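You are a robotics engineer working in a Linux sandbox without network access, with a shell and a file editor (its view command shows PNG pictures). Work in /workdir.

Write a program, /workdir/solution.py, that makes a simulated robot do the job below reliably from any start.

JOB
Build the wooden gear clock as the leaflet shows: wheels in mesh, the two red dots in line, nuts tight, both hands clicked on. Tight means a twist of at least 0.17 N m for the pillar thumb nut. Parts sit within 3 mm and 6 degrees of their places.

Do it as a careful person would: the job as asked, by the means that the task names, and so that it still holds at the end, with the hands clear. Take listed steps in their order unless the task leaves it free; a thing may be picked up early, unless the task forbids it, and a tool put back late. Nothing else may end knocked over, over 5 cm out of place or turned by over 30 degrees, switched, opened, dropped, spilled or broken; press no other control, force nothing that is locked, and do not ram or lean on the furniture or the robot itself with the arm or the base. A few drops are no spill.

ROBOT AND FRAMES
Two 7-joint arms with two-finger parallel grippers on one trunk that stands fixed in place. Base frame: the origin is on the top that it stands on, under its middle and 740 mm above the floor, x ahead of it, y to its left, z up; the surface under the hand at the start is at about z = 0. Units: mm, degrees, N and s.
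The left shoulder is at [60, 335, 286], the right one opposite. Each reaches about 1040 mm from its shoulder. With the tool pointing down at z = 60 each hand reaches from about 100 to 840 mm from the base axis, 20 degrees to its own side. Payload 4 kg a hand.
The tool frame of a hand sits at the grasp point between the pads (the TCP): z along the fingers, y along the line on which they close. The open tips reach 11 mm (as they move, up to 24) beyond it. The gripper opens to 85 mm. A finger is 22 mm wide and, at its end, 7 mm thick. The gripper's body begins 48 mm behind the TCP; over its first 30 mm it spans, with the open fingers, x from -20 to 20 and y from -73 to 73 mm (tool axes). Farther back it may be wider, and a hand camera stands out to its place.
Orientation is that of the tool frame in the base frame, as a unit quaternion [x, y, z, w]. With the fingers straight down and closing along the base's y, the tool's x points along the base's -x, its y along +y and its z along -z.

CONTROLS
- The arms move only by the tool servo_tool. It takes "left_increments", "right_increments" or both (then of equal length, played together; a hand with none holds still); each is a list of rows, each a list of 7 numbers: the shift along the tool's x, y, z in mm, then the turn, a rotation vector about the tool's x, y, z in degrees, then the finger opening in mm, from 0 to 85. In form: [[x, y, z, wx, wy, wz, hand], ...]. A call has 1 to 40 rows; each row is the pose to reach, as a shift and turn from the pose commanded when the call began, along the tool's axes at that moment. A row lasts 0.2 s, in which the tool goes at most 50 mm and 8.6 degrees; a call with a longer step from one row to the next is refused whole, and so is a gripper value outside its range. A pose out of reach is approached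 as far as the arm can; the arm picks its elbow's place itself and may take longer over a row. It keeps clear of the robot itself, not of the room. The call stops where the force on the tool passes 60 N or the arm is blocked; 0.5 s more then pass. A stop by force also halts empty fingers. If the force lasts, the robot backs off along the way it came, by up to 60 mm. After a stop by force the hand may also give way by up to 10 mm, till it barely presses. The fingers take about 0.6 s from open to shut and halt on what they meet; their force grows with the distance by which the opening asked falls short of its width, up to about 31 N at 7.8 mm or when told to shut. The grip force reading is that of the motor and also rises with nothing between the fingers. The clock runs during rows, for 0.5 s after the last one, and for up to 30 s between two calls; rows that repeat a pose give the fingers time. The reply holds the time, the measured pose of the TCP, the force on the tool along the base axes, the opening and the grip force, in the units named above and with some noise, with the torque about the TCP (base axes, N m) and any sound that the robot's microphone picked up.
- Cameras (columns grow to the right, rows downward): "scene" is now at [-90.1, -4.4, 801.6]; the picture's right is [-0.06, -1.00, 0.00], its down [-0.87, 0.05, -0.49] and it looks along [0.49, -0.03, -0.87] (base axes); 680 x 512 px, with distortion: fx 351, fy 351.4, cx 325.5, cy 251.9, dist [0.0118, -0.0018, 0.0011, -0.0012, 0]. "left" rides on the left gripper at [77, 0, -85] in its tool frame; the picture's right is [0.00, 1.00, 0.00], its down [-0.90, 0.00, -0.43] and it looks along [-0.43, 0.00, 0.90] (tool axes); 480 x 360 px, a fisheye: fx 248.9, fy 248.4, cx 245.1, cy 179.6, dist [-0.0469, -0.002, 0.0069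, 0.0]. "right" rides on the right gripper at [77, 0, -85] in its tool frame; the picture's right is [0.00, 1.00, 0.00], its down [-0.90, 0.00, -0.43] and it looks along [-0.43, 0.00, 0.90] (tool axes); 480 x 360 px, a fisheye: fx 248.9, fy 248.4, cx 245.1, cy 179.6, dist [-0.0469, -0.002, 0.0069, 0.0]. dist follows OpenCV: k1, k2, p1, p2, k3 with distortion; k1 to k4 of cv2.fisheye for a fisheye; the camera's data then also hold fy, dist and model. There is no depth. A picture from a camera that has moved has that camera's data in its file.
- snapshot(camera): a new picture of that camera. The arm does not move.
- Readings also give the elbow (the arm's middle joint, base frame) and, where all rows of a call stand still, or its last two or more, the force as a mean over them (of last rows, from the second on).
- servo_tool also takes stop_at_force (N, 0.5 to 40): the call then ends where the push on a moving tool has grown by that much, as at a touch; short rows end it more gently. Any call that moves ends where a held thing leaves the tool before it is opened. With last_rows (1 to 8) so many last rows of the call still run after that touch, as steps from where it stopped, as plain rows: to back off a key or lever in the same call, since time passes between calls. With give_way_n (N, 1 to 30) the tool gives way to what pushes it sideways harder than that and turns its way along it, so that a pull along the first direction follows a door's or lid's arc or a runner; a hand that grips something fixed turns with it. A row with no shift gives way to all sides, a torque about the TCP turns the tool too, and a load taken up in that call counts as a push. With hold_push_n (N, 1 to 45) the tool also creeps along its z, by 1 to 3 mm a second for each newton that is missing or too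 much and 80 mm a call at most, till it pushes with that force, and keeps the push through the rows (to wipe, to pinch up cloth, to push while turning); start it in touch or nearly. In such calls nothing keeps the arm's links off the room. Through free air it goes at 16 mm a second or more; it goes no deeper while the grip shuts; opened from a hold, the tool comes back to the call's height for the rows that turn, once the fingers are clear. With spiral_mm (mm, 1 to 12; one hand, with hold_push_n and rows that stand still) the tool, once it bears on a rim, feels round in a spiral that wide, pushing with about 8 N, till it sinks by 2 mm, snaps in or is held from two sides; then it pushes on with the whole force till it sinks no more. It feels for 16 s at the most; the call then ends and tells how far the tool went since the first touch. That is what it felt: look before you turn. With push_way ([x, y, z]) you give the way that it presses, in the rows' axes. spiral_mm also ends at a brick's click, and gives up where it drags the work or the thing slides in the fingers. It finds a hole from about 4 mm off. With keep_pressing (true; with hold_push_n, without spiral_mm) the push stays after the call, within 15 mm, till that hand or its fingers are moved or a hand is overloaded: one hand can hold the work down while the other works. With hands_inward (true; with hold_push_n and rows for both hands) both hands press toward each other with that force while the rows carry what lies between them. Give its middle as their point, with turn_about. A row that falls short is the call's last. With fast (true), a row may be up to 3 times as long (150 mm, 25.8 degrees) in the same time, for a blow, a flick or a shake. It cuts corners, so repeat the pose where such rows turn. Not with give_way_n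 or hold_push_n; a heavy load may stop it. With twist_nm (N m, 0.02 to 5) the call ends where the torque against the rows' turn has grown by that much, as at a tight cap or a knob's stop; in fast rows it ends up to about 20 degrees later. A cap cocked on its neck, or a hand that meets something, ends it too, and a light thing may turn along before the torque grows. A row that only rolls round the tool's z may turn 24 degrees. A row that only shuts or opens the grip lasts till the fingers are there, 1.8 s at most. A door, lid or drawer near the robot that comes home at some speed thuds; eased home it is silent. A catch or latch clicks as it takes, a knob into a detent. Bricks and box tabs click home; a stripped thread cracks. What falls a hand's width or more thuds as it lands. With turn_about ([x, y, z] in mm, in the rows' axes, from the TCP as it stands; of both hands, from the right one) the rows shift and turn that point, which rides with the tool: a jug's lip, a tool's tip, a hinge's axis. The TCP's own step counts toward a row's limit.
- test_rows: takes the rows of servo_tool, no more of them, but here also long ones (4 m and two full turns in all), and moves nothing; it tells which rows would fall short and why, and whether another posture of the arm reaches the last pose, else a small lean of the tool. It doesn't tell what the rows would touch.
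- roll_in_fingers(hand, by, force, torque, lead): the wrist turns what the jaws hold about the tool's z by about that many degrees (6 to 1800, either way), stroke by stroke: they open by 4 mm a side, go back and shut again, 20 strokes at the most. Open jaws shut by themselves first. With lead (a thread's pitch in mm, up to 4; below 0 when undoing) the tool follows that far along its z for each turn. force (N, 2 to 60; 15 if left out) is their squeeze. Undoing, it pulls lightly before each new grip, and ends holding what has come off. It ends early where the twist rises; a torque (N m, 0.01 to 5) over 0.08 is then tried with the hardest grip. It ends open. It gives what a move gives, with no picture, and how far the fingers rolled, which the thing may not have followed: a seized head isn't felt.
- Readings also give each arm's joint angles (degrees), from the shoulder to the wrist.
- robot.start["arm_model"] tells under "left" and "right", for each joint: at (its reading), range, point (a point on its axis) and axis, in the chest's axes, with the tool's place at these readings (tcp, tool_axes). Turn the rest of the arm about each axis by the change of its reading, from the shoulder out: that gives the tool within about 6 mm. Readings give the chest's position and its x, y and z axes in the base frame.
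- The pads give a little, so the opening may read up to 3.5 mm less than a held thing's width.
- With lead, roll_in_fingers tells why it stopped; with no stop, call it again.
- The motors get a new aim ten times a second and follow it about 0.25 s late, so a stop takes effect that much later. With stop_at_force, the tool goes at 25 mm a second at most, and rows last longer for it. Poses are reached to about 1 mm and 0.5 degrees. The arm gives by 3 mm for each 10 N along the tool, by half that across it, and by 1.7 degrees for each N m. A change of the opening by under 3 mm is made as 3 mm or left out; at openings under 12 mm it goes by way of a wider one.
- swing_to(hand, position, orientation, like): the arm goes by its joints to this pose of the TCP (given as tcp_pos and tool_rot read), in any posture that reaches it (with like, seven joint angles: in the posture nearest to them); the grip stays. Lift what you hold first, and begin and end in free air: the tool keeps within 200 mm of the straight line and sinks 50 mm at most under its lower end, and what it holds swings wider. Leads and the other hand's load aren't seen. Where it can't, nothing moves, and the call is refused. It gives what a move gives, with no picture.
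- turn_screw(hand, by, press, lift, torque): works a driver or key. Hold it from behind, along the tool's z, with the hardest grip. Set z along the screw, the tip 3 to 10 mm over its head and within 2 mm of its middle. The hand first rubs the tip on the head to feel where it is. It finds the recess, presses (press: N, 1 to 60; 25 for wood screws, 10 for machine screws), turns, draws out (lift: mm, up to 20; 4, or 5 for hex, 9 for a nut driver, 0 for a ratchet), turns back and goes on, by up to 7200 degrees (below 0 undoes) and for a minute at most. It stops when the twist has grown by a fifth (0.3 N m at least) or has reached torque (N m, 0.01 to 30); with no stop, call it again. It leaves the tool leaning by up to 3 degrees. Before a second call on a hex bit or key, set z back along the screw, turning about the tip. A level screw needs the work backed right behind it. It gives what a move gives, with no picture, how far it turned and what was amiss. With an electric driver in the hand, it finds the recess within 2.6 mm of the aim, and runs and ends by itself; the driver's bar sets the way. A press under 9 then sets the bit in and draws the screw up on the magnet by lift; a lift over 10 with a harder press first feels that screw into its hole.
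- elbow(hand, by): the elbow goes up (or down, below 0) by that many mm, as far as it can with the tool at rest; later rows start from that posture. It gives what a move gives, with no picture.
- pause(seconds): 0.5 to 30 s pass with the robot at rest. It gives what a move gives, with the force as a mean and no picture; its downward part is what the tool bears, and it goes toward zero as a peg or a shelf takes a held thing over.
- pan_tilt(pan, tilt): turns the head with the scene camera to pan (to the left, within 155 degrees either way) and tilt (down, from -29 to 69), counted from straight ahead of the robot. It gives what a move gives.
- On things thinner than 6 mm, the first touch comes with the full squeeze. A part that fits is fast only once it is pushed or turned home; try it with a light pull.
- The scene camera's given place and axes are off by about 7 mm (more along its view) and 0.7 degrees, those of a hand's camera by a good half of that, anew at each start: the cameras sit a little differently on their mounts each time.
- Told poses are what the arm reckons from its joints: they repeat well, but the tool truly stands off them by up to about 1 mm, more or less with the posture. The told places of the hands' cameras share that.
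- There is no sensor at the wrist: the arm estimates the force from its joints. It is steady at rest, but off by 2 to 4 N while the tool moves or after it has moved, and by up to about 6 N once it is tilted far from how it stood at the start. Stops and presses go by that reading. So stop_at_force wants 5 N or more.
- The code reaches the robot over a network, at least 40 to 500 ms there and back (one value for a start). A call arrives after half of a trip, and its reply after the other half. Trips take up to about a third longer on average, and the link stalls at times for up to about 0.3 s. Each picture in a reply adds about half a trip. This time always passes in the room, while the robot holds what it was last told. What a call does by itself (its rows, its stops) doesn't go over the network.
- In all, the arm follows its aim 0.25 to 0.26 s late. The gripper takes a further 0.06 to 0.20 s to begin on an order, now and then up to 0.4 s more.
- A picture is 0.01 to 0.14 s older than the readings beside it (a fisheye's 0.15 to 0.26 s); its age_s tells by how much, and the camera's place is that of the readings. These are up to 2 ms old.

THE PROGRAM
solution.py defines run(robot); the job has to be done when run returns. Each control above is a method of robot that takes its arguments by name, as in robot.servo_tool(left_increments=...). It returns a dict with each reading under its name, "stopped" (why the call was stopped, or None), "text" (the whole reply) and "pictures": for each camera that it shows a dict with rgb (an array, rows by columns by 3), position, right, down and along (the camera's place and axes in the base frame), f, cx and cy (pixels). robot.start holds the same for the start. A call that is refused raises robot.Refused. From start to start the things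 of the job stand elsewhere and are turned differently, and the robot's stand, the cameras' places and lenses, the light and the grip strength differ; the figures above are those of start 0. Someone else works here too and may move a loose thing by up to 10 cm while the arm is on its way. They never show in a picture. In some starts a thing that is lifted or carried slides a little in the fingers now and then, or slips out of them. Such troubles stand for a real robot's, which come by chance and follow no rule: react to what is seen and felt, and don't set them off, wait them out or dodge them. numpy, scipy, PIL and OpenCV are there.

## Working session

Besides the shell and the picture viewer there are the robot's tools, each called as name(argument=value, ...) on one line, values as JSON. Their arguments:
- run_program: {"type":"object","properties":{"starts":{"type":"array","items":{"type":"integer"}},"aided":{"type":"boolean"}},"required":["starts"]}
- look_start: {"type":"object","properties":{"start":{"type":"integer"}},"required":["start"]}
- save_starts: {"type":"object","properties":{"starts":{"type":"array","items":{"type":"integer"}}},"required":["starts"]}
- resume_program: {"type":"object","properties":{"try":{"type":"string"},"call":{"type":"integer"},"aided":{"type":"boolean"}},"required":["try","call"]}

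Start 0 reads:
time: 0.0
left_tcp_pos: [427.9, 168.2, 304.4]
left_tool_rot: [0.0, 1.0, 0.0, 0.0]
left_ft_force: [0.0, 0.0, 0.0]
left_wrist_torque: [0.0, 0.0, 0.0]
left_finger_gap: 85.2
left_grasp_force: 0.1
left_joint angles: [1.8, 15.8, -28.6, 90.7, 7.7, 75.6, 148.6]
left_elbow: [171.0, 333.0, 692.1]
right_tcp_pos: [415.7, -196.1, 322.5]
right_tool_rot: [0.0, 1.0, -0.001, 0.0]
right_ft_force: [0.0, 0.0, 0.0]
right_wrist_torque: [0.0, 0.0, 0.0]
right_finger_gap: 85.2
right_grasp_force: 0.0
right_joint angles: [-23.7, 18.5, -59.7, 91.1, 16.2, 79.8, 142.5]
right_elbow: [174.1, -390.0, 687.1]
chest position: [0.1, 0.0, 285.8]
chest axes: [[1.0, 0.0, 0.0], [0.0, 1.0, 0.0], [0.0, 0.0, 1.0]]
head pan, tilt: [-3.6, 60.5]
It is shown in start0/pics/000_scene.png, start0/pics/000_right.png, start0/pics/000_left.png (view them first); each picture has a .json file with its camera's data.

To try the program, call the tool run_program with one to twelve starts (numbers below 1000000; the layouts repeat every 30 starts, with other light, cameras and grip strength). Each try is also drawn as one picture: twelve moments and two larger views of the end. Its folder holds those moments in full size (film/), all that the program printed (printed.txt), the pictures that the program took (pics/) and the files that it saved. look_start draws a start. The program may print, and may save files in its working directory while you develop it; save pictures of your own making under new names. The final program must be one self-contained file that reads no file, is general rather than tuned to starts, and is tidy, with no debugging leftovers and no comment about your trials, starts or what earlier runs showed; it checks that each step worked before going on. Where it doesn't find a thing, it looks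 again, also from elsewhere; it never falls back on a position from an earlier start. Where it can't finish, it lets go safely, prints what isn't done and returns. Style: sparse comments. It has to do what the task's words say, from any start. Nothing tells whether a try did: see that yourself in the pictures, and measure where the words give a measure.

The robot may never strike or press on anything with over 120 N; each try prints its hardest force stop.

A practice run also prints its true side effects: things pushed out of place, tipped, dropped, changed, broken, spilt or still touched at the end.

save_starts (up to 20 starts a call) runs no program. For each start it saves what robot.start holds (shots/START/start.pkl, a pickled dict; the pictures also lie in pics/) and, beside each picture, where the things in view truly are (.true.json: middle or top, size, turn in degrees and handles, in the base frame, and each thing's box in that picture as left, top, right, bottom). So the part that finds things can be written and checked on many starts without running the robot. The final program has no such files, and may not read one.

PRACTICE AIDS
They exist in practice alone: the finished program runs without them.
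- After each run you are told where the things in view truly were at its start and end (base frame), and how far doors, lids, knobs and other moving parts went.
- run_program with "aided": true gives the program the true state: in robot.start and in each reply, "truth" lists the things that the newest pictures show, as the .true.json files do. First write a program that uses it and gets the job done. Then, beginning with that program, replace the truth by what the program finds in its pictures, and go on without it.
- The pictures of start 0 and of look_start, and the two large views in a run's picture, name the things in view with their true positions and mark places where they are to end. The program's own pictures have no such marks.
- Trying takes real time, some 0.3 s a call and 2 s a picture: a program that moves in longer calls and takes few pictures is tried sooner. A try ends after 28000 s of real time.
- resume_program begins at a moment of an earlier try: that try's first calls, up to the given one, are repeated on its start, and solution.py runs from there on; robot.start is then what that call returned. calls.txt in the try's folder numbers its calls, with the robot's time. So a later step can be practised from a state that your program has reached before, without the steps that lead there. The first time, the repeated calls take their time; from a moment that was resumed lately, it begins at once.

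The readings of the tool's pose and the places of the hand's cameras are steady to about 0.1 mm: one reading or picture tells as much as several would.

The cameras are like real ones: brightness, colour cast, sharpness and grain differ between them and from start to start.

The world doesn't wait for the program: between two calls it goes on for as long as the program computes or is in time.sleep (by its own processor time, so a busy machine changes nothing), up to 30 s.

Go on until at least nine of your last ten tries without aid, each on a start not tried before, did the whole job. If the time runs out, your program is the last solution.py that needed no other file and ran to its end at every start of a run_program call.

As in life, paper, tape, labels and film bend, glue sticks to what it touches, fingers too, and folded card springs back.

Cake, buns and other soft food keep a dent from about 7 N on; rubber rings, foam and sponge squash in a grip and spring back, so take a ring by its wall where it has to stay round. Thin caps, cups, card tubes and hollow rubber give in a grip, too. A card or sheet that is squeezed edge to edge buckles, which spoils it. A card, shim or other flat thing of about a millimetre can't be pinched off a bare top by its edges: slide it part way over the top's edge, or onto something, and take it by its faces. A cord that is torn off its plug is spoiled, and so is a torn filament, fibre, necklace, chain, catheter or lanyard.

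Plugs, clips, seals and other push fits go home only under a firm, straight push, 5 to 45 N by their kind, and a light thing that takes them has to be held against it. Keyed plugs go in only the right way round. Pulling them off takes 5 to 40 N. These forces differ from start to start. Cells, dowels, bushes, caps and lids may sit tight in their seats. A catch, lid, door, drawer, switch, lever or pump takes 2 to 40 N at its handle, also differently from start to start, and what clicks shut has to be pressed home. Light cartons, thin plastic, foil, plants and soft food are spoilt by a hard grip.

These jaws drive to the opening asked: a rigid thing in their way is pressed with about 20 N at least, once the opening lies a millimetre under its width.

```bash
cd /workdir && ls -laR . | head -50 && cat start0/pics/*.json | head -150; nproc; free -g; python3 -c "import cv2, scipy, numpy, sys; print(cv2.__version__, scipy.__version__, numpy.__version__, sys.version)"
```

```text
.:
total 16
drwxr-xr-x  4 agent agent 4096 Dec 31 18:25 .
drwxr-xr-x 22 root  root  4096 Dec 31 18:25 ..
drwxr-xr-x  2 agent agent 4096 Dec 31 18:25 pics
drwxr-xr-x  3 agent agent 4096 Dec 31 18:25 start0

./pics:
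total 8
drwxr-xr-x 2 agent agent 4096 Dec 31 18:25 .
drwxr-xr-x 4 agent agent 4096 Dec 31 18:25 ..

./start0:
total 12
drwxr-xr-x 3 agent agent 4096 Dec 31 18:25 .
drwxr-xr-x 4 agent agent 4096 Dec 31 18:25 ..
drwxr-xr-x 2 agent agent 4096 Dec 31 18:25 pics

./start0/pics:
total 1112
drwxr-xr-x 2 agent agent   4096 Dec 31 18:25 .
drwxr-xr-x 3 agent agent   4096 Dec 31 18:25 ..
-rw-r--r-- 1 agent agent    266 Jan  1  1970 000_left.json
-rw-r--r-- 1 agent agent 304199 Jan  1  1970 000_left.png
-rw-r--r-- 1 agent agent    265 Jan  1  1970 000_right.json
-rw-r--r-- 1 agent agent 288177 Jan  1  1970 000_right.png
-rw-r--r-- 1 agent agent    273 Jan  1  1970 000_scene.json
-rw-r--r-- 1 agent agent 519853 Jan  1  1970 000_scene.png
{"position": [352.7, 169.2, 388.7], "right": [0.0015, 1.0, 0.0003], "down": [0.9019, -0.0014, 0.4319], "along": [0.4319, -0.0003, -0.9019], "f": 248.9, "cx": 245.1, "cy": 179.6, "fy": 248.4, "dist": [-0.0469, -0.002, 0.0069, 0.0], "model": "fisheye", "age_s": 0.206}{"position": [338.9, -196.3, 406.8], "right": [0.001, 1.0, -0.0011], "down": [0.9018, -0.0005, 0.432], "along": [0.432, -0.0015, -0.9018], "f": 248.9, "cx": 245.1, "cy": 179.6, "fy": 248.4, "dist": [-0.0469, -0.002, 0.0069, 0.0], "model": "fisheye", "age_s": 0.192}{"position": [-90.1, -4.4, 801.6], "right": [-0.0623, -0.9981, 0.0], "down": [-0.869, 0.0542, -0.4918], "along": [0.4909, -0.0306, -0.8707], "f": 351.0, "cx": 325.5, "cy": 251.9, "fy": 351.4, "dist": [0.0118, -0.0018, 0.0011, -0.0012, 0], "model": "radial", "age_s": 0.035}2
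               total        used        free      shared  buff/cache   available
Mem:               3           0           3           0           0           3
Swap:              0           0           0
4.12.0 1.16.1 2.3.5 3.13.15 (main, Aug  5 2026, 12:25:43) [GCC 15.3.0]
```

View /workdir/start0/pics/000_scene.png

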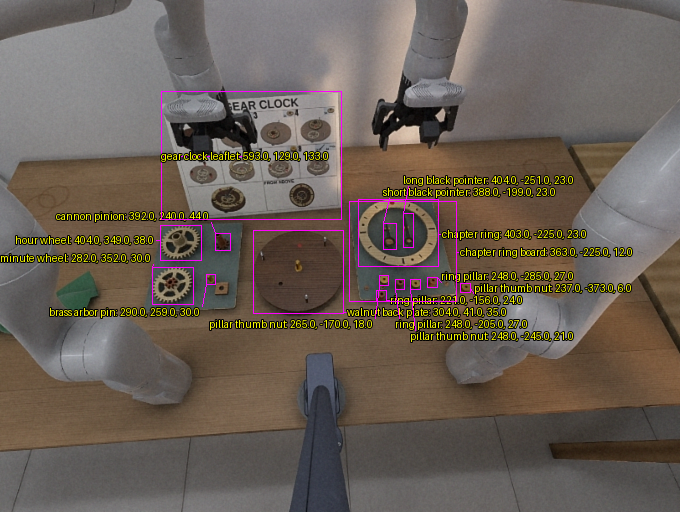

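View /workdir/start0/pics/000_right.png

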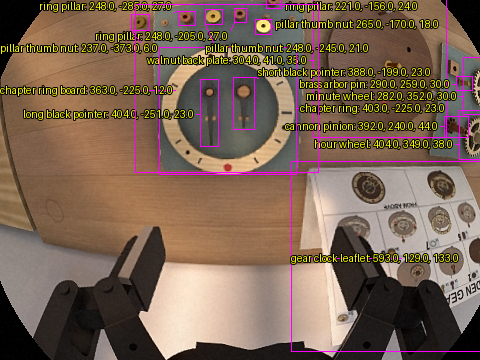

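View /workdir/start0/pics/000_left.png

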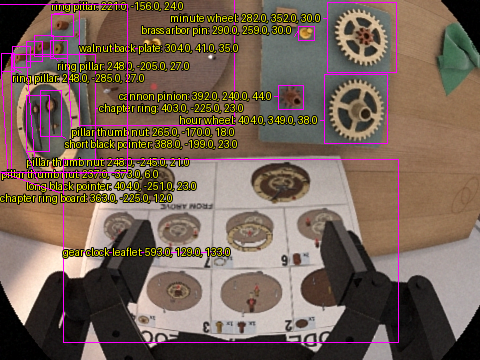

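save_starts(starts=[0,1,2,3,4,5,6,7,8,9,10,11,12,13,14,15,16,17,18,19])

```text
shots/0: start.pkl, pics/000_scene.true.json, pics/000_right.true.json, pics/000_left.true.json
shots/1: start.pkl, pics/000_scene.true.json, pics/000_right.true.json, pics/000_left.true.json
shots/2: start.pkl, pics/000_scene.true.json, pics/000_right.true.json, pics/000_left.true.json
shots/3: start.pkl, pics/000_scene.true.json, pics/000_right.true.json, pics/000_left.true.json
shots/4: start.pkl, pics/000_scene.true.json, pics/000_right.true.json, pics/000_left.true.json
shots/5: start.pkl, pics/000_scene.true.json, pics/000_right.true.json, pics/000_left.true.json
shots/6: start.pkl, pics/000_scene.true.json, pics/000_right.true.json, pics/000_left.true.json
shots/7: start.pkl, pics/000_scene.true.json, pics/000_right.true.json, pics/000_left.true.json
shots/8: start.pkl, pics/000_scene.true.json, pics/000_right.true.json, pics/000_left.true.json
shots/9: start.pkl, pics/000_scene.true.json, pics/000_right.true.json, pics/000_left.true.json
shots/10: start.pkl, pics/000_scene.true.json, pics/000_right.true.json, pics/000_left.true.json
shots/11: start.pkl, pics/000_scene.true.json, pics/000_right.true.json, pics/000_left.true.json
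shots/12: start.pkl, pics/000_scene.true.json, pics/000_right.true.json, pics/000_left.true.json
shots/13: start.pkl, pics/000_scene.true.json, pics/000_right.true.json, pics/000_left.true.json
shots/14: start.pkl, pics/000_scene.true.json, pics/000_right.true.json, pics/000_left.true.json
shots/15: start.pkl, pics/000_scene.true.json, pics/000_right.true.json, pics/000_left.true.json
shots/16: start.pkl, pics/000_scene.true.json, pics/000_right.true.json, pics/000_left.true.json
shots/17: start.pkl, pics/000_scene.true.json, pics/000_right.true.json, pics/000_left.true.json
shots/18: start.pkl, pics/000_scene.true.json, pics/000_right.true.json, pics/000_left.true.json
shots/19: start.pkl, pics/000_scene.true.json, pics/000_right.true.json, pics/000_left.true.json
```

look_start(start=1)

```text
time: 0.0
left_tcp_pos: [449.3, 98.9, 278.2]
left_tool_rot: [-0.001, 1.0, -0.001, 0.0]
left_ft_force: [0.0, 0.0, 0.0]
left_wrist_torque: [0.0, 0.0, 0.0]
left_finger_gap: 85.3
left_grasp_force: 0.0
left_joint angles: [11.6, 23.8, -28.1, 84.8, 11.3, 74.2, 139.1]
left_elbow: [225.0, 302.0, 671.9]
right_tcp_pos: [459.3, -290.4, 292.8]
right_tool_rot: [0.0, 1.0, 0.0, 0.0]
right_ft_force: [0.0, 0.0, 0.0]
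right_wrist_torque: [0.0, 0.0, 0.0]
right_finger_gap: 85.3
right_grasp_force: 0.0
right_joint angles: [-43.4, 38.3, -85.7, 91.6, 38.3, 86.0, 135.7]
right_elbow: [238.1, -514.0, 620.1]
chest position: [0.0, -0.0, 286.0]
chest axes: [[1.0, 0.0004, 0.0], [-0.0004, 1.0, 0.0], [0.0, 0.0, 1.0]]
head pan, tilt: [-3.0, 60.6]
pictures: runs/002_start1/pics/000_scene.png, runs/002_start1/pics/000_right.png, runs/002_start1/pics/000_left.png
```

```bash
cd /workdir && cat shots/0/pics/000_scene.true.json; echo; ls shots/0/pics; python3 -c "
import pickle
d=pickle.load(open('shots/0/start.pkl','rb'))
for k,v in d.items():
    if k=='pictures':
        for c,p in v.items():
            print(c,{kk:(vv if kk!='rgb' else vv.shape) for kk,vv in p.items()})
    else: print(k,repr(v))
"
```

```text
{"time_s": 0.0, "things": [{"name": "walnut back plate", "centre": [304.0, 41.0, 35.0], "size": [224.0, 224.0, 70.0], "yaw": -94.0, "tilt": 0, "foot_top_z": [0.0, 70.0], "box": [253, 230, 343, 313]}, {"name": "brass arbor pin", "centre": [290.0, 259.0, 30.0], "size": [18.0, 18.0, 36.0], "yaw": 39.0, "tilt": 0, "foot_top_z": [12.0, 48.0], "box": [206, 274, 215, 284]}, {"name": "cannon pinion", "centre": [392.0, 240.0, 44.0], "size": [35.0, 34.0, 52.0], "yaw": -91.0, "tilt": 0, "foot_top_z": [18.0, 70.0], "box": [215, 233, 230, 250]}, {"name": "minute wheel", "centre": [282.0, 352.0, 30.0], "size": [95.0, 95.0, 20.0], "yaw": -91.0, "tilt": 0, "foot_top_z": [20.0, 40.0], "box": [152, 267, 193, 304]}, {"name": "hour wheel", "centre": [404.0, 349.0, 38.0], "size": [101.0, 101.0, 35.0], "yaw": -91.0, "tilt": 0, "foot_top_z": [20.0, 55.0], "box": [160, 225, 201, 260]}, {"name": "chapter ring", "centre": [403.0, -225.0, 23.0], "size": [210.0, 210.0, 6.0], "yaw": -90.0, "tilt": 0, "foot_top_z": [20.0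, 26.0], "box": [358, 199, 438, 266]}, {"name": "ring pillar", "centre": [221.0, -156.0, 24.0], "size": [17.0, 17.0, 24.0], "yaw": 38.0, "tilt": 0, "foot_top_z": [12.0, 36.0], "box": [376, 290, 386, 301]}, {"name": "ring pillar", "centre": [248.0, -205.0, 27.0], "size": [17.0, 17.0, 24.0], "yaw": -90.0, "tilt": 0, "foot_top_z": [15.0, 39.0], "box": [395, 279, 404, 289]}, {"name": "ring pillar", "centre": [248.0, -285.0, 27.0], "size": [17.0, 17.0, 24.0], "yaw": -90.0, "tilt": 0, "foot_top_z": [15.0, 39.0], "box": [427, 277, 437, 287]}, {"name": "pillar thumb nut", "centre": [265.0, -170.0, 18.0], "size": [22.0, 22.0, 11.0], "yaw": 178.0, "tilt": 0, "foot_top_z": [12.0, 23.0], "box": [379, 275, 388, 285]}, {"name": "pillar thumb nut", "centre": [248.0, -245.0, 21.0], "size": [22.0, 22.0, 11.0], "yaw": -90.0, "tilt": 0, "foot_top_z": [15.0, 26.0], "box": [410, 279, 420, 289]}, {"name": "pillar thumb nut", "centre": [237.0, -373.0, 6.0], "size": [22.0, 22.0, 11.0], "yaw": 92.0, "tilt": 0, "foot_top_z": [0.0, 11.0], "box": [460, 283, 470, 292]}, {"name": "short black pointer", "centre": [388.0, -199.0, 23.0], "size": [31.0, 82.0, 6.0], "yaw": -90.0, "tilt": 0, "foot_top_z": [20.0, 26.0], "box": [383, 223, 396, 249]}, {"name": "long black pointer", "centre": [404.0, -251.0, 23.0], "size": [21.0, 106.0, 6.0], "yaw": -90.0, "tilt": 0, "foot_top_z": [20.0, 26.0], "box": [403, 213, 413, 247]}, {"name": "gear clock leaflet", "centre": [593.0, 129.0, 133.0], "size": [420.0, 193.0, 265.0], "yaw": -88.0, "tilt": 0, "foot_top_z": [0.0, 265.0], "box": [161, 91, 341, 219]}, {"name": "chapter ring board", "centre": [363.0, -225.0, 12.0], "size": [240.0, 290.0, 24.0], "yaw": -90.0, "tilt": 0, "foot_top_z": [0.0, 24.0], "box": [349, 201, 456, 301]}]}
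000_left.json
000_left.png
000_left.true.json
000_right.json
000_right.png
000_right.true.json
000_scene.json
000_scene.png
000_scene.true.json
stopped None
text 'time: 0.0\nleft_tcp_pos: [427.9, 168.2, 304.4]\nleft_tool_rot: [0.0, 1.0, 0.0, 0.0]\nleft_ft_force: [0.0, 0.0, 0.0]\nleft_wrist_torque: [0.0, 0.0, 0.0]\nleft_finger_gap: 85.2\nleft_grasp_force: 0.1\nleft_joint angles: [1.8, 15.8, -28.6, 90.7, 7.7, 75.6, 148.6]\nleft_elbow: [171.0, 333.0, 692.1]\nright_tcp_pos: [415.7, -196.1, 322.5]\nright_tool_rot: [0.0, 1.0, -0.001, 0.0]\nright_ft_force: [0.0, 0.0, 0.0]\nright_wrist_torque: [0.0, 0.0, 0.0]\nright_finger_gap: 85.2\nright_grasp_force: 0.0\nright_joint angles: [-23.7, 18.5, -59.7, 91.1, 16.2, 79.8, 142.5]\nright_elbow: [174.1, -390.0, 687.1]\nchest position: [0.1, 0.0, 285.8]\nchest axes: [[1.0, 0.0, 0.0], [0.0, 1.0, 0.0], [0.0, 0.0, 1.0]]\nhead pan, tilt: [-3.6, 60.5]'
time 0.0
left_tcp_pos [427.9, 168.2, 304.4]
left_tool_rot [0.0, 1.0, 0.0, 0.0]
left_ft_force [0.0, 0.0, 0.0]
left_wrist_torque [0.0, 0.0, 0.0]
left_finger_gap 85.2
left_grasp_force 0.1
left_joint angles [1.8, 15.8, -28.6, 90.7, 7.7, 75.6, 148.6]
left_elbow [171.0, 333.0, 692.1]
right_tcp_pos [415.7, -196.1, 322.5]
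right_tool_rot [0.0, 1.0, -0.001, 0.0]
right_ft_force [0.0, 0.0, 0.0]
right_wrist_torque [0.0, 0.0, 0.0]
right_finger_gap 85.2
right_grasp_force 0.0
right_joint angles [-23.7, 18.5, -59.7, 91.1, 16.2, 79.8, 142.5]
right_elbow [174.1, -390.0, 687.1]
chest position [0.1, 0.0, 285.8]
chest axes [[1.0, 0.0, 0.0], [0.0, 1.0, 0.0], [0.0, 0.0, 1.0]]
head pan, tilt [-3.6, 60.5]
scene {'position': array([-90.1,  -4.4, 801.6]), 'right': array([-0.0623, -0.9981,  0.    ]), 'down': array([-0.869 ,  0.0542, -0.4918]), 'along': array([ 0.4909, -0.0306, -0.8707]), 'f': 351.0, 'cx': 325.5, 'cy': 251.9, 'fy': 351.4, 'dist': array([ 0.0118, -0.0018,  0.0011, -0.0012,  0.    ]), 'model': 'radial', 'age_s': 0.035, 'rgb': (512, 680, 3)}
right {'position': array([ 338.9, -196.3,  406.8]), 'right': array([ 0.001 ,  1.    , -0.0011]), 'down': array([ 9.018e-01, -5.000e-04,  4.320e-01]), 'along': array([ 0.432 , -0.0015, -0.9018]), 'f': 248.9, 'cx': 245.1, 'cy': 179.6, 'fy': 248.4, 'dist': array([-0.0469, -0.002 ,  0.0069,  0.    ]), 'model': 'fisheye', 'age_s': 0.192, 'rgb': (360, 480, 3)}
left {'position': array([352.7, 169.2, 388.7]), 'right': array([1.5e-03, 1.0e+00, 3.0e-04]), 'down': array([ 0.9019, -0.0014,  0.4319]), 'along': array([ 4.319e-01, -3.000e-04, -9.019e-01]), 'f': 248.9, 'cx': 245.1, 'cy': 179.6, 'fy': 248.4, 'dist': array([-0.0469, -0.002 ,  0.0069,  0.    ]), 'model': 'fisheye', 'age_s': 0.206, 'rgb': (360, 480, 3)}
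arm_model {'left': {'at': [1.76, 15.75, -28.64, 90.68, 7.73, 75.57, 148.57], 'range': [[-175.0, 175.0], [-126.0, 126.0], [-175.0, 175.0], [2.0, 145.0], [-175.0, 175.0], [-117.0, 117.0], [-175.0, 175.0]], 'point': [[60.0, 330.0, -128.3], [60.2, 335.4, 0.0], [117.4, 340.0, 202.5], [171.4, 332.7, 405.8], [340.5, 222.0, 354.6], [428.0, 168.3, 328.2], [427.8, 168.2, 160.7]], 'axis': [[0.0, 0.0, -1.0], [0.0307, 0.9995, 0.0], [0.2713, -0.0083, 0.9625], [0.4881, 0.863, -0.1301], [0.8263, -0.505, -0.2496], [0.5215, 0.8533, 0.0002], [-0.0002, 0.0003, -1.0]], 'slides': [False, False, False, False, False, False, False], 'tcp': [427.8, 168.3, 18.7], 'tool_axes': [[-1.0, 0.0001, 0.0002], [0.0001, 1.0, 0.0003], [-0.0002, 0.0003, -1.0]]}, 'right': {'at': [-23.73, 18.53, -59.65, 91.07, 16.22, 79.77, 142.47], 'range': [[-175.0, 175.0], [-126.0, 126.0], [-175.0, 175.0], [2.0, 145.0], [-175.0, 175.0], [-117.0, 117.0], [-175.0, 175.0]], 'point': [[60.0, -330.0, -128.3], [57.8, -334.9, 0.0], [116.5, -367.7, 199.5], [174.2, -389.5, 400.7], [333.4, -259.5, 365.3], [415.9, -195.9, 346.5], [415.8, -195.9, 179.0]], 'axis': [[0.0, 0.0, 1.0], [0.4025, 0.9154, 0.0], [-0.2909, 0.1279, -0.9482], [-0.5457, 0.7918, 0.2742], [-0.7803, -0.5995, 0.1782], [-0.6093, 0.7929, -0.0007], [0.0001, 0.001, 1.0]], 'slides': [False, False, False, False, False, False, False], 'tcp': [415.8, -196.0, 37.0], 'tool_axes': [[-1.0, -0.0003, 0.0001], [-0.0003, 1.0, -0.0009], [-0.0001, -0.001, -1.0]]}}
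```

View /workdir/runs/002_start1/pics/000_scene.png

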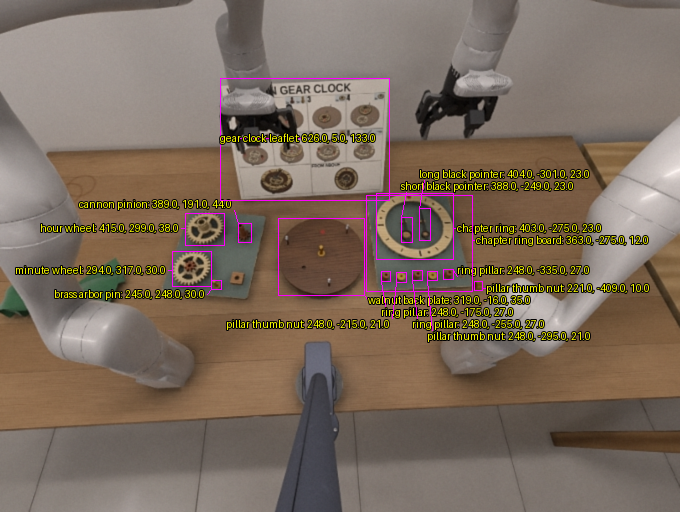

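save_starts(starts=[20,21,22,23,24,25,26,27,28,29])

```text
shots/20: start.pkl, pics/000_scene.true.json, pics/000_right.true.json, pics/000_left.true.json
shots/21: start.pkl, pics/000_scene.true.json, pics/000_right.true.json, pics/000_left.true.json
shots/22: start.pkl, pics/000_scene.true.json, pics/000_right.true.json, pics/000_left.true.json
shots/23: start.pkl, pics/000_scene.true.json, pics/000_right.true.json, pics/000_left.true.json
shots/24: start.pkl, pics/000_scene.true.json, pics/000_right.true.json, pics/000_left.true.json
shots/25: start.pkl, pics/000_scene.true.json, pics/000_right.true.json, pics/000_left.true.json
shots/26: start.pkl, pics/000_scene.true.json, pics/000_right.true.json, pics/000_left.true.json
shots/27: start.pkl, pics/000_scene.true.json, pics/000_right.true.json, pics/000_left.true.json
shots/28: start.pkl, pics/000_scene.true.json, pics/000_right.true.json, pics/000_left.true.json
shots/29: start.pkl, pics/000_scene.true.json, pics/000_right.true.json, pics/000_left.true.json
```

```bash
cd /workdir && ls && python3 -c "
import json,pickle
for s in range(30):
    T={}
    d=json.load(open(f'shots/{s}/pics/000_scene.true.json'))
    st=pickle.load(open(f'shots/{s}/start.pkl','rb'))
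    print('---',s,st['left_tcp_pos'],st['right_tcp_pos'],st['head pan, tilt'],st['chest position'])
    for t in d['things']:
        print('   ',t['name'],t['centre'],t['size'],t['yaw'],t['tilt'],t['foot_top_z'])
" > layouts.txt; head -150 layouts.txt
```

```text
pics
runs
shots
start0
--- 0 [427.9, 168.2, 304.4] [415.7, -196.1, 322.5] [-3.6, 60.5] [0.1, 0.0, 285.8]
    walnut back plate [304.0, 41.0, 35.0] [224.0, 224.0, 70.0] -94.0 0 [0.0, 70.0]
    brass arbor pin [290.0, 259.0, 30.0] [18.0, 18.0, 36.0] 39.0 0 [12.0, 48.0]
    cannon pinion [392.0, 240.0, 44.0] [35.0, 34.0, 52.0] -91.0 0 [18.0, 70.0]
    minute wheel [282.0, 352.0, 30.0] [95.0, 95.0, 20.0] -91.0 0 [20.0, 40.0]
    hour wheel [404.0, 349.0, 38.0] [101.0, 101.0, 35.0] -91.0 0 [20.0, 55.0]
    chapter ring [403.0, -225.0, 23.0] [210.0, 210.0, 6.0] -90.0 0 [20.0, 26.0]
    ring pillar [221.0, -156.0, 24.0] [17.0, 17.0, 24.0] 38.0 0 [12.0, 36.0]
    ring pillar [248.0, -205.0, 27.0] [17.0, 17.0, 24.0] -90.0 0 [15.0, 39.0]
    ring pillar [248.0, -285.0, 27.0] [17.0, 17.0, 24.0] -90.0 0 [15.0, 39.0]
    pillar thumb nut [265.0, -170.0, 18.0] [22.0, 22.0, 11.0] 178.0 0 [12.0, 23.0]
    pillar thumb nut [248.0, -245.0, 21.0] [22.0, 22.0, 11.0] -90.0 0 [15.0, 26.0]
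    pillar thumb nut [237.0, -373.0, 6.0] [22.0, 22.0, 11.0] 92.0 0 [0.0, 11.0]
    short black pointer [388.0, -199.0, 23.0] [31.0, 82.0, 6.0] -90.0 0 [20.0, 26.0]
    long black pointer [404.0, -251.0, 23.0] [21.0, 106.0, 6.0] -90.0 0 [20.0, 26.0]
    gear clock leaflet [593.0, 129.0, 133.0] [420.0, 193.0, 265.0] -88.0 0 [0.0, 265.0]
    chapter ring board [363.0, -225.0, 12.0] [240.0, 290.0, 24.0] -90.0 0 [0.0, 24.0]
--- 1 [449.3, 98.9, 278.2] [459.3, -290.4, 292.8] [-3.0, 60.6] [0.0, -0.0, 286.0]
    walnut back plate [319.0, -16.0, 35.0] [224.0, 224.0, 70.0] -95.0 0 [0.0, 70.0]
    brass arbor pin [245.0, 248.0, 30.0] [18.0, 18.0, 36.0] -62.0 0 [12.0, 48.0]
    cannon pinion [389.0, 191.0, 44.0] [35.0, 34.0, 52.0] -98.0 0 [18.0, 70.0]
    minute wheel [294.0, 317.0, 30.0] [95.0, 95.0, 20.0] -98.0 0 [20.0, 40.0]
    hour wheel [415.0, 299.0, 38.0] [101.0, 101.0, 35.0] -98.0 0 [20.0, 55.0]
    chapter ring [403.0, -275.0, 23.0] [210.0, 210.0, 6.0] -90.0 0 [20.0, 26.0]
    ring pillar [248.0, -175.0, 27.0] [17.0, 17.0, 24.0] -90.0 0 [15.0, 39.0]
    ring pillar [248.0, -255.0, 27.0] [17.0, 17.0, 24.0] -90.0 0 [15.0, 39.0]
    ring pillar [248.0, -335.0, 27.0] [17.0, 17.0, 24.0] -90.0 0 [15.0, 39.0]
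    pillar thumb nut [248.0, -215.0, 21.0] [22.0, 22.0, 11.0] -90.0 0 [15.0, 26.0]
    pillar thumb nut [248.0, -295.0, 21.0] [22.0, 22.0, 11.0] -90.0 0 [15.0, 26.0]
    pillar thumb nut [221.0, -409.0, 10.0] [22.0, 22.0, 11.0] 176.0 90 [-4.0, 25.0]
    short black pointer [388.0, -249.0, 23.0] [31.0, 82.0, 6.0] -90.0 0 [20.0, 26.0]
    long black pointer [404.0, -301.0, 23.0] [21.0, 106.0, 6.0] -90.0 0 [20.0, 26.0]
    gear clock leaflet [626.0, 5.0, 133.0] [420.0, 193.0, 265.0] -88.0 0 [0.0, 265.0]
    chapter ring board [363.0, -275.0, 12.0] [240.0, 290.0, 24.0] -90.0 0 [0.0, 24.0]
--- 2 [504.5, 373.5, 307.2] [367.3, -81.2, 350.1] [1.5, 63.3] [-0.0, -0.1, 285.8]
    walnut back plate [272.0, 102.0, 35.0] [224.0, 224.0, 70.0] -86.0 0 [0.0, 70.0]
    brass arbor pin [306.0, 302.0, 30.0] [18.0, 18.0, 36.0] -171.0 0 [12.0, 48.0]
    cannon pinion [349.0, 306.0, 44.0] [35.0, 34.0, 52.0] -83.0 0 [18.0, 70.0]
    minute wheel [225.0, 401.0, 30.0] [95.0, 95.0, 20.0] -83.0 0 [20.0, 40.0]
    hour wheel [346.0, 416.0, 38.0] [101.0, 101.0, 35.0] -83.0 0 [20.0, 55.0]
    chapter ring [339.0, -165.0, 23.0] [210.0, 210.0, 6.0] -87.0 0 [20.0, 26.0]
    ring pillar [179.0, -74.0, 27.0] [17.0, 17.0, 24.0] -87.0 0 [15.0, 39.0]
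    ring pillar [183.0, -154.0, 27.0] [17.0, 17.0, 24.0] -87.0 0 [15.0, 39.0]
    ring pillar [188.0, -234.0, 27.0] [17.0, 17.0, 24.0] -87.0 0 [15.0, 39.0]
    pillar thumb nut [181.0, -114.0, 21.0] [22.0, 22.0, 11.0] -87.0 0 [15.0, 26.0]
    pillar thumb nut [186.0, -194.0, 21.0] [22.0, 22.0, 11.0] -87.0 0 [15.0, 26.0]
    pillar thumb nut [227.0, -345.0, 6.0] [22.0, 22.0, 11.0] -79.0 0 [0.0, 11.0]
    short black pointer [323.0, -140.0, 23.0] [31.0, 82.0, 6.0] -87.0 0 [20.0, 26.0]
    long black pointer [342.0, -191.0, 23.0] [21.0, 106.0, 6.0] -87.0 0 [20.0, 26.0]
    chapter ring board [299.0, -168.0, 12.0] [240.0, 290.0, 24.0] -87.0 0 [0.0, 24.0]
    gear clock leaflet [567.0, 94.0, 133.0] [420.0, 193.0, 265.0] -90.0 0 [0.0, 265.0]
--- 3 [538.7, 71.3, 288.7] [424.2, -339.2, 273.4] [-0.8, 62.0] [0.1, -0.1, 286.0]
    walnut back plate [303.0, -15.0, 35.0] [224.0, 224.0, 70.0] -89.0 0 [0.0, 70.0]
    brass arbor pin [362.0, 169.0, 30.0] [18.0, 18.0, 36.0] -173.0 0 [12.0, 48.0]
    cannon pinion [402.0, 168.0, 44.0] [35.0, 34.0, 52.0] -90.0 0 [18.0, 70.0]
    minute wheel [291.0, 279.0, 30.0] [95.0, 95.0, 20.0] -90.0 0 [20.0, 40.0]
    hour wheel [413.0, 278.0, 38.0] [101.0, 101.0, 35.0] -90.0 0 [20.0, 55.0]
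    chapter ring [403.0, -275.0, 23.0] [210.0, 210.0, 6.0] -90.0 0 [20.0, 26.0]
    ring pillar [248.0, -175.0, 27.0] [17.0, 17.0, 24.0] -90.0 0 [15.0, 39.0]
    ring pillar [229.0, -253.0, 24.0] [17.0, 17.0, 24.0] 38.0 0 [12.0, 36.0]
    ring pillar [233.0, -335.0, 25.0] [17.0, 17.0, 24.0] 1.0 11 [12.0, 39.0]
    pillar thumb nut [248.0, -215.0, 21.0] [22.0, 22.0, 11.0] -90.0 0 [15.0, 26.0]
    pillar thumb nut [272.0, -298.0, 18.0] [22.0, 22.0, 11.0] -14.0 0 [12.0, 23.0]
    pillar thumb nut [240.0, -429.0, 6.0] [22.0, 22.0, 11.0] -166.0 0 [0.0, 11.0]
    short black pointer [388.0, -249.0, 23.0] [31.0, 82.0, 6.0] -90.0 0 [20.0, 26.0]
    long black pointer [404.0, -301.0, 23.0] [21.0, 106.0, 6.0] -90.0 0 [20.0, 26.0]
    gear clock leaflet [623.0, -27.0, 133.0] [420.0, 193.0, 265.0] -90.0 0 [0.0, 265.0]
    chapter ring board [363.0, -275.0, 12.0] [240.0, 290.0, 24.0] -90.0 0 [0.0, 24.0]
--- 4 [458.0, -40.6, 364.4] [419.4, -466.1, 269.1] [-16.1, 65.3] [0.0, -0.1, 286.0]
    walnut back plate [269.0, -46.0, 35.0] [224.0, 224.0, 70.0] -96.0 0 [0.0, 70.0]
    brass arbor pin [268.0, 116.0, 19.0] [18.0, 18.0, 36.0] -56.0 99 [6.0, 33.0]
    cannon pinion [344.0, 141.0, 44.0] [35.0, 34.0, 52.0] -90.0 0 [18.0, 70.0]
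    minute wheel [231.0, 250.0, 30.0] [95.0, 95.0, 20.0] -90.0 0 [20.0, 40.0]
    hour wheel [353.0, 251.0, 38.0] [101.0, 101.0, 35.0] -90.0 0 [20.0, 55.0]
    chapter ring [336.0, -323.0, 23.0] [210.0, 210.0, 6.0] -90.0 0 [20.0, 26.0]
    ring pillar [180.0, -224.0, 27.0] [17.0, 17.0, 24.0] -90.0 0 [15.0, 39.0]
    ring pillar [181.0, -304.0, 27.0] [17.0, 17.0, 24.0] -90.0 0 [15.0, 39.0]
    ring pillar [182.0, -384.0, 27.0] [17.0, 17.0, 24.0] -90.0 0 [15.0, 39.0]
    pillar thumb nut [181.0, -264.0, 21.0] [22.0, 22.0, 11.0] -90.0 0 [15.0, 26.0]
    pillar thumb nut [181.0, -344.0, 21.0] [22.0, 22.0, 11.0] -90.0 0 [15.0, 26.0]
    pillar thumb nut [179.0, -482.0, 6.0] [22.0, 22.0, 11.0] -108.0 0 [0.0, 11.0]
    short black pointer [321.0, -297.0, 23.0] [31.0, 82.0, 6.0] -90.0 0 [20.0, 26.0]
    long black pointer [338.0, -349.0, 23.0] [21.0, 106.0, 6.0] -90.0 0 [20.0, 26.0]
    gear clock leaflet [568.0, -62.0, 133.0] [420.0, 193.0, 265.0] -92.0 0 [0.0, 265.0]
    chapter ring board [296.0, -323.0, 12.0] [240.0, 290.0, 24.0] -90.0 0 [0.0, 24.0]
--- 5 [459.4, -22.6, 365.9] [210.7, -634.7, 318.5] [-6.3, 58.7] [0.2, -0.0, 285.8]
    walnut back plate [315.0, -58.0, 35.0] [224.0, 224.0, 70.0] -1.0 0 [0.0, 70.0]
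    brass arbor pin [345.0, 144.0, 30.0] [18.0, 18.0, 36.0] 123.0 0 [12.0, 48.0]
    cannon pinion [390.0, 131.0, 44.0] [35.0, 34.0, 52.0] -91.0 0 [18.0, 70.0]
    minute wheel [280.0, 243.0, 30.0] [95.0, 95.0, 20.0] -91.0 0 [20.0, 40.0]
    hour wheel [402.0, 241.0, 38.0] [101.0, 101.0, 35.0] -91.0 0 [20.0, 55.0]
    chapter ring [403.0, -325.0, 23.0] [210.0, 210.0, 6.0] -90.0 0 [20.0, 26.0]
    ring pillar [248.0, -225.0, 27.0] [17.0, 17.0, 24.0] -90.0 0 [15.0, 39.0]
    ring pillar [219.0, -391.0, 24.0] [17.0, 17.0, 24.0] 166.0 0 [12.0, 36.0]
    ring pillar [266.0, -379.0, 24.0] [17.0, 17.0, 24.0] -75.0 0 [12.0, 36.0]
    pillar thumb nut [248.0, -265.0, 21.0] [22.0, 22.0, 11.0] -90.0 0 [15.0, 26.0]
    pillar thumb nut [248.0, -345.0, 21.0] [22.0, 22.0, 11.0] -90.0 0 [15.0, 26.0]
    pillar thumb nut [204.0, -499.0, 6.0] [22.0, 22.0, 11.0] -68.0 0 [0.0, 11.0]
    short black pointer [388.0, -299.0, 23.0] [31.0, 82.0, 6.0] -90.0 0 [20.0, 26.0]
    long black pointer [404.0, -351.0, 23.0] [21.0, 106.0, 6.0] -90.0 0 [20.0, 26.0]
    gear clock leaflet [600.0, 41.0, 133.0] [420.0, 193.0, 265.0] -86.0 0 [0.0, 265.0]
    wheel rack [341.0, 197.0, 13.0] [220.0, 250.0, 25.0] -91.0 0 [0.0, 25.0]
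--- 6 [459.4, 15.5, 364.0] [480.3, -544.9, 260.8] [-4.9, 60.4] [0.0, 0.0, 285.7]
    walnut back plate [331.0, -65.0, 35.0] [224.0, 224.0, 70.0] -90.0 0 [0.0, 70.0]
    brass arbor pin [275.0, 144.0, 30.0] [18.0, 18.0, 36.0] 173.0 0 [12.0, 48.0]
    cannon pinion [404.0, 130.0, 44.0] [35.0, 34.0, 52.0] -87.0 0 [18.0, 70.0]
    minute wheel [286.0, 233.0, 30.0] [95.0, 95.0, 20.0] -87.0 0 [20.0, 40.0]
    hour wheel [408.0, 240.0, 38.0] [101.0, 101.0, 35.0] -87.0 0 [20.0, 55.0]
    chapter ring [403.0, -325.0, 23.0] [210.0, 210.0, 6.0] -90.0 0 [20.0, 26.0]
    ring pillar [248.0, -225.0, 27.0] [17.0, 17.0, 24.0] -90.0 0 [15.0, 39.0]
    ring pillar [248.0, -305.0, 27.0] [17.0, 17.0, 24.0] -90.0 0 [15.0, 39.0]
    ring pillar [248.0, -385.0, 27.0] [17.0, 17.0, 24.0] -90.0 0 [15.0, 39.0]
    pillar thumb nut [248.0, -265.0, 21.0] [22.0, 22.0, 11.0] -90.0 0 [15.0, 26.0]
    pillar thumb nut [248.0, -345.0, 21.0] [22.0, 22.0, 11.0] -90.0 0 [15.0, 26.0]
    pillar thumb nut [286.0, -476.0, 6.0] [22.0, 22.0, 11.0] 178.0 0 [0.0, 11.0]
    short black pointer [388.0, -299.0, 23.0] [31.0, 82.0, 6.0] -90.0 0 [20.0, 26.0]
    long black pointer [404.0, -351.0, 23.0] [21.0, 106.0, 6.0] -90.0 0 [20.0, 26.0]
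    gear clock leaflet [618.0, -60.0, 133.0] [420.0, 193.0, 265.0] -90.0 0 [0.0, 265.0]
    chapter ring board [363.0, -325.0, 12.0] [240.0, 290.0, 24.0] -90.0 0 [0.0, 24.0]
--- 7 [537.0, 86.8, 291.7] [416.6, -349.5, 289.2] [-0.8, 65.7] [0.1, 0.0, 285.8]
    walnut back plate [323.0, -16.0, 35.0] [224.0, 224.0, 70.0] -89.0 0 [0.0, 70.0]
    brass arbor pin [223.0, 183.0, 30.0] [18.0, 18.0, 36.0] 110.0 0 [12.0, 48.0]
    cannon pinion [393.0, 180.0, 44.0] [35.0, 34.0, 52.0] -90.0 0 [18.0, 70.0]
    minute wheel [281.0, 290.0, 30.0] [95.0, 95.0, 20.0] -90.0 0 [20.0, 40.0]
    hour wheel [403.0, 290.0, 38.0] [101.0, 101.0, 35.0] -90.0 0 [20.0, 55.0]
    chapter ring [403.0, -275.0, 23.0] [210.0, 210.0, 6.0] -90.0 0 [20.0, 26.0]
    ring pillar [248.0, -175.0, 27.0] [17.0, 17.0, 24.0] -90.0 0 [15.0, 39.0]
    ring pillar [248.0, -255.0, 27.0] [17.0, 17.0, 24.0] -90.0 0 [15.0, 39.0]
    ring pillar [273.0, -339.0, 24.0] [17.0, 17.0, 24.0] -66.0 0 [12.0, 36.0]
    pillar thumb nut [248.0, -215.0, 21.0] [22.0, 22.0, 11.0] -90.0 0 [15.0, 26.0]
    pillar thumb nut [248.0, -295.0, 21.0] [22.0, 22.0, 11.0] -90.0 0 [15.0, 26.0]
    pillar thumb nut [199.0, -369.0, 6.0] [22.0, 22.0, 11.0] -171.0 0 [0.0, 11.0]
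    short black pointer [388.0, -249.0, 23.0] [31.0, 82.0, 6.0] -90.0 0 [20.0, 26.0]
    long black pointer [404.0, -301.0, 23.0] [21.0, 106.0, 6.0] -90.0 0 [20.0, 26.0]
    gear clock leaflet [618.0, -10.0, 133.0] [420.0, 193.0, 265.0] -90.0 0 [0.0, 265.0]
    chapter ring board [363.0, -275.0, 12.0] [240.0, 290.0, 24.0] -90.0 0 [0.0, 24.0]
--- 8 [541.6, -40.6, 280.3] [474.2, -602.7, 283.2] [3.2, 68.8] [0.1, -0.1, 285.9]
    walnut back plate [237.0, -51.0, 35.0] [224.0, 224.0, 70.0] -98.0 0 [0.0, 70.0]
    brass arbor pin [215.0, 130.0, 32.0] [18.0, 18.0, 36.0] -91.0 0 [14.0, 50.0]
    cannon pinion [340.0, 138.0, 44.0] [35.0, 34.0, 52.0] -91.0 0 [18.0, 70.0]
    minute wheel [231.0, 250.0, 30.0] [95.0, 95.0, 20.0] -91.0 0 [20.0, 40.0]
    hour wheel [353.0, 248.0, 38.0] [101.0, 101.0, 35.0] -91.0 0 [20.0, 55.0]
    chapter ring [353.0, -325.0, 23.0] [210.0, 210.0, 6.0] -90.0 0 [20.0, 26.0]
    ring pillar [198.0, -225.0, 27.0] [17.0, 17.0, 24.0] -90.0 0 [15.0, 39.0]
    ring pillar [225.0, -283.0, 24.0] [17.0, 17.0, 24.0] -178.0 0 [12.0, 36.0]
    ring pillar [174.0, -391.0, 24.0] [17.0, 17.0, 24.0] -94.0 0 [12.0, 36.0]
    pillar thumb nut [208.0, -406.0, 18.0] [22.0, 22.0, 11.0] 178.0 0 [12.0, 23.0]
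    pillar thumb nut [198.0, -345.0, 21.0] [22.0, 22.0, 11.0] -90.0 0 [15.0, 26.0]
    pillar thumb nut [242.0, -457.0, 6.0] [22.0, 22.0, 11.0] -22.0 0 [0.0, 11.0]
    short black pointer [338.0, -299.0, 23.0] [31.0, 82.0, 6.0] -90.0 0 [20.0, 26.0]
```

```bash
cd /workdir && mkdir -p v && python3 -c "
import cv2,numpy as np
for k in range(2):
    ims=[cv2.imread(f'shots/{s}/pics/000_scene.png')[60:350,60:620] for s in range(k*15,k*15+15)]
    for i,im in enumerate(ims): cv2.putText(im,str(k*15+i),(5,20),0,0.7,(0,255,255),2)
    cv2.imwrite(f'v/all{k}.png',np.vstack([np.hstack(ims[i*3:i*3+3]) for i in range(5)]))
"
```

```text
(no output)
```

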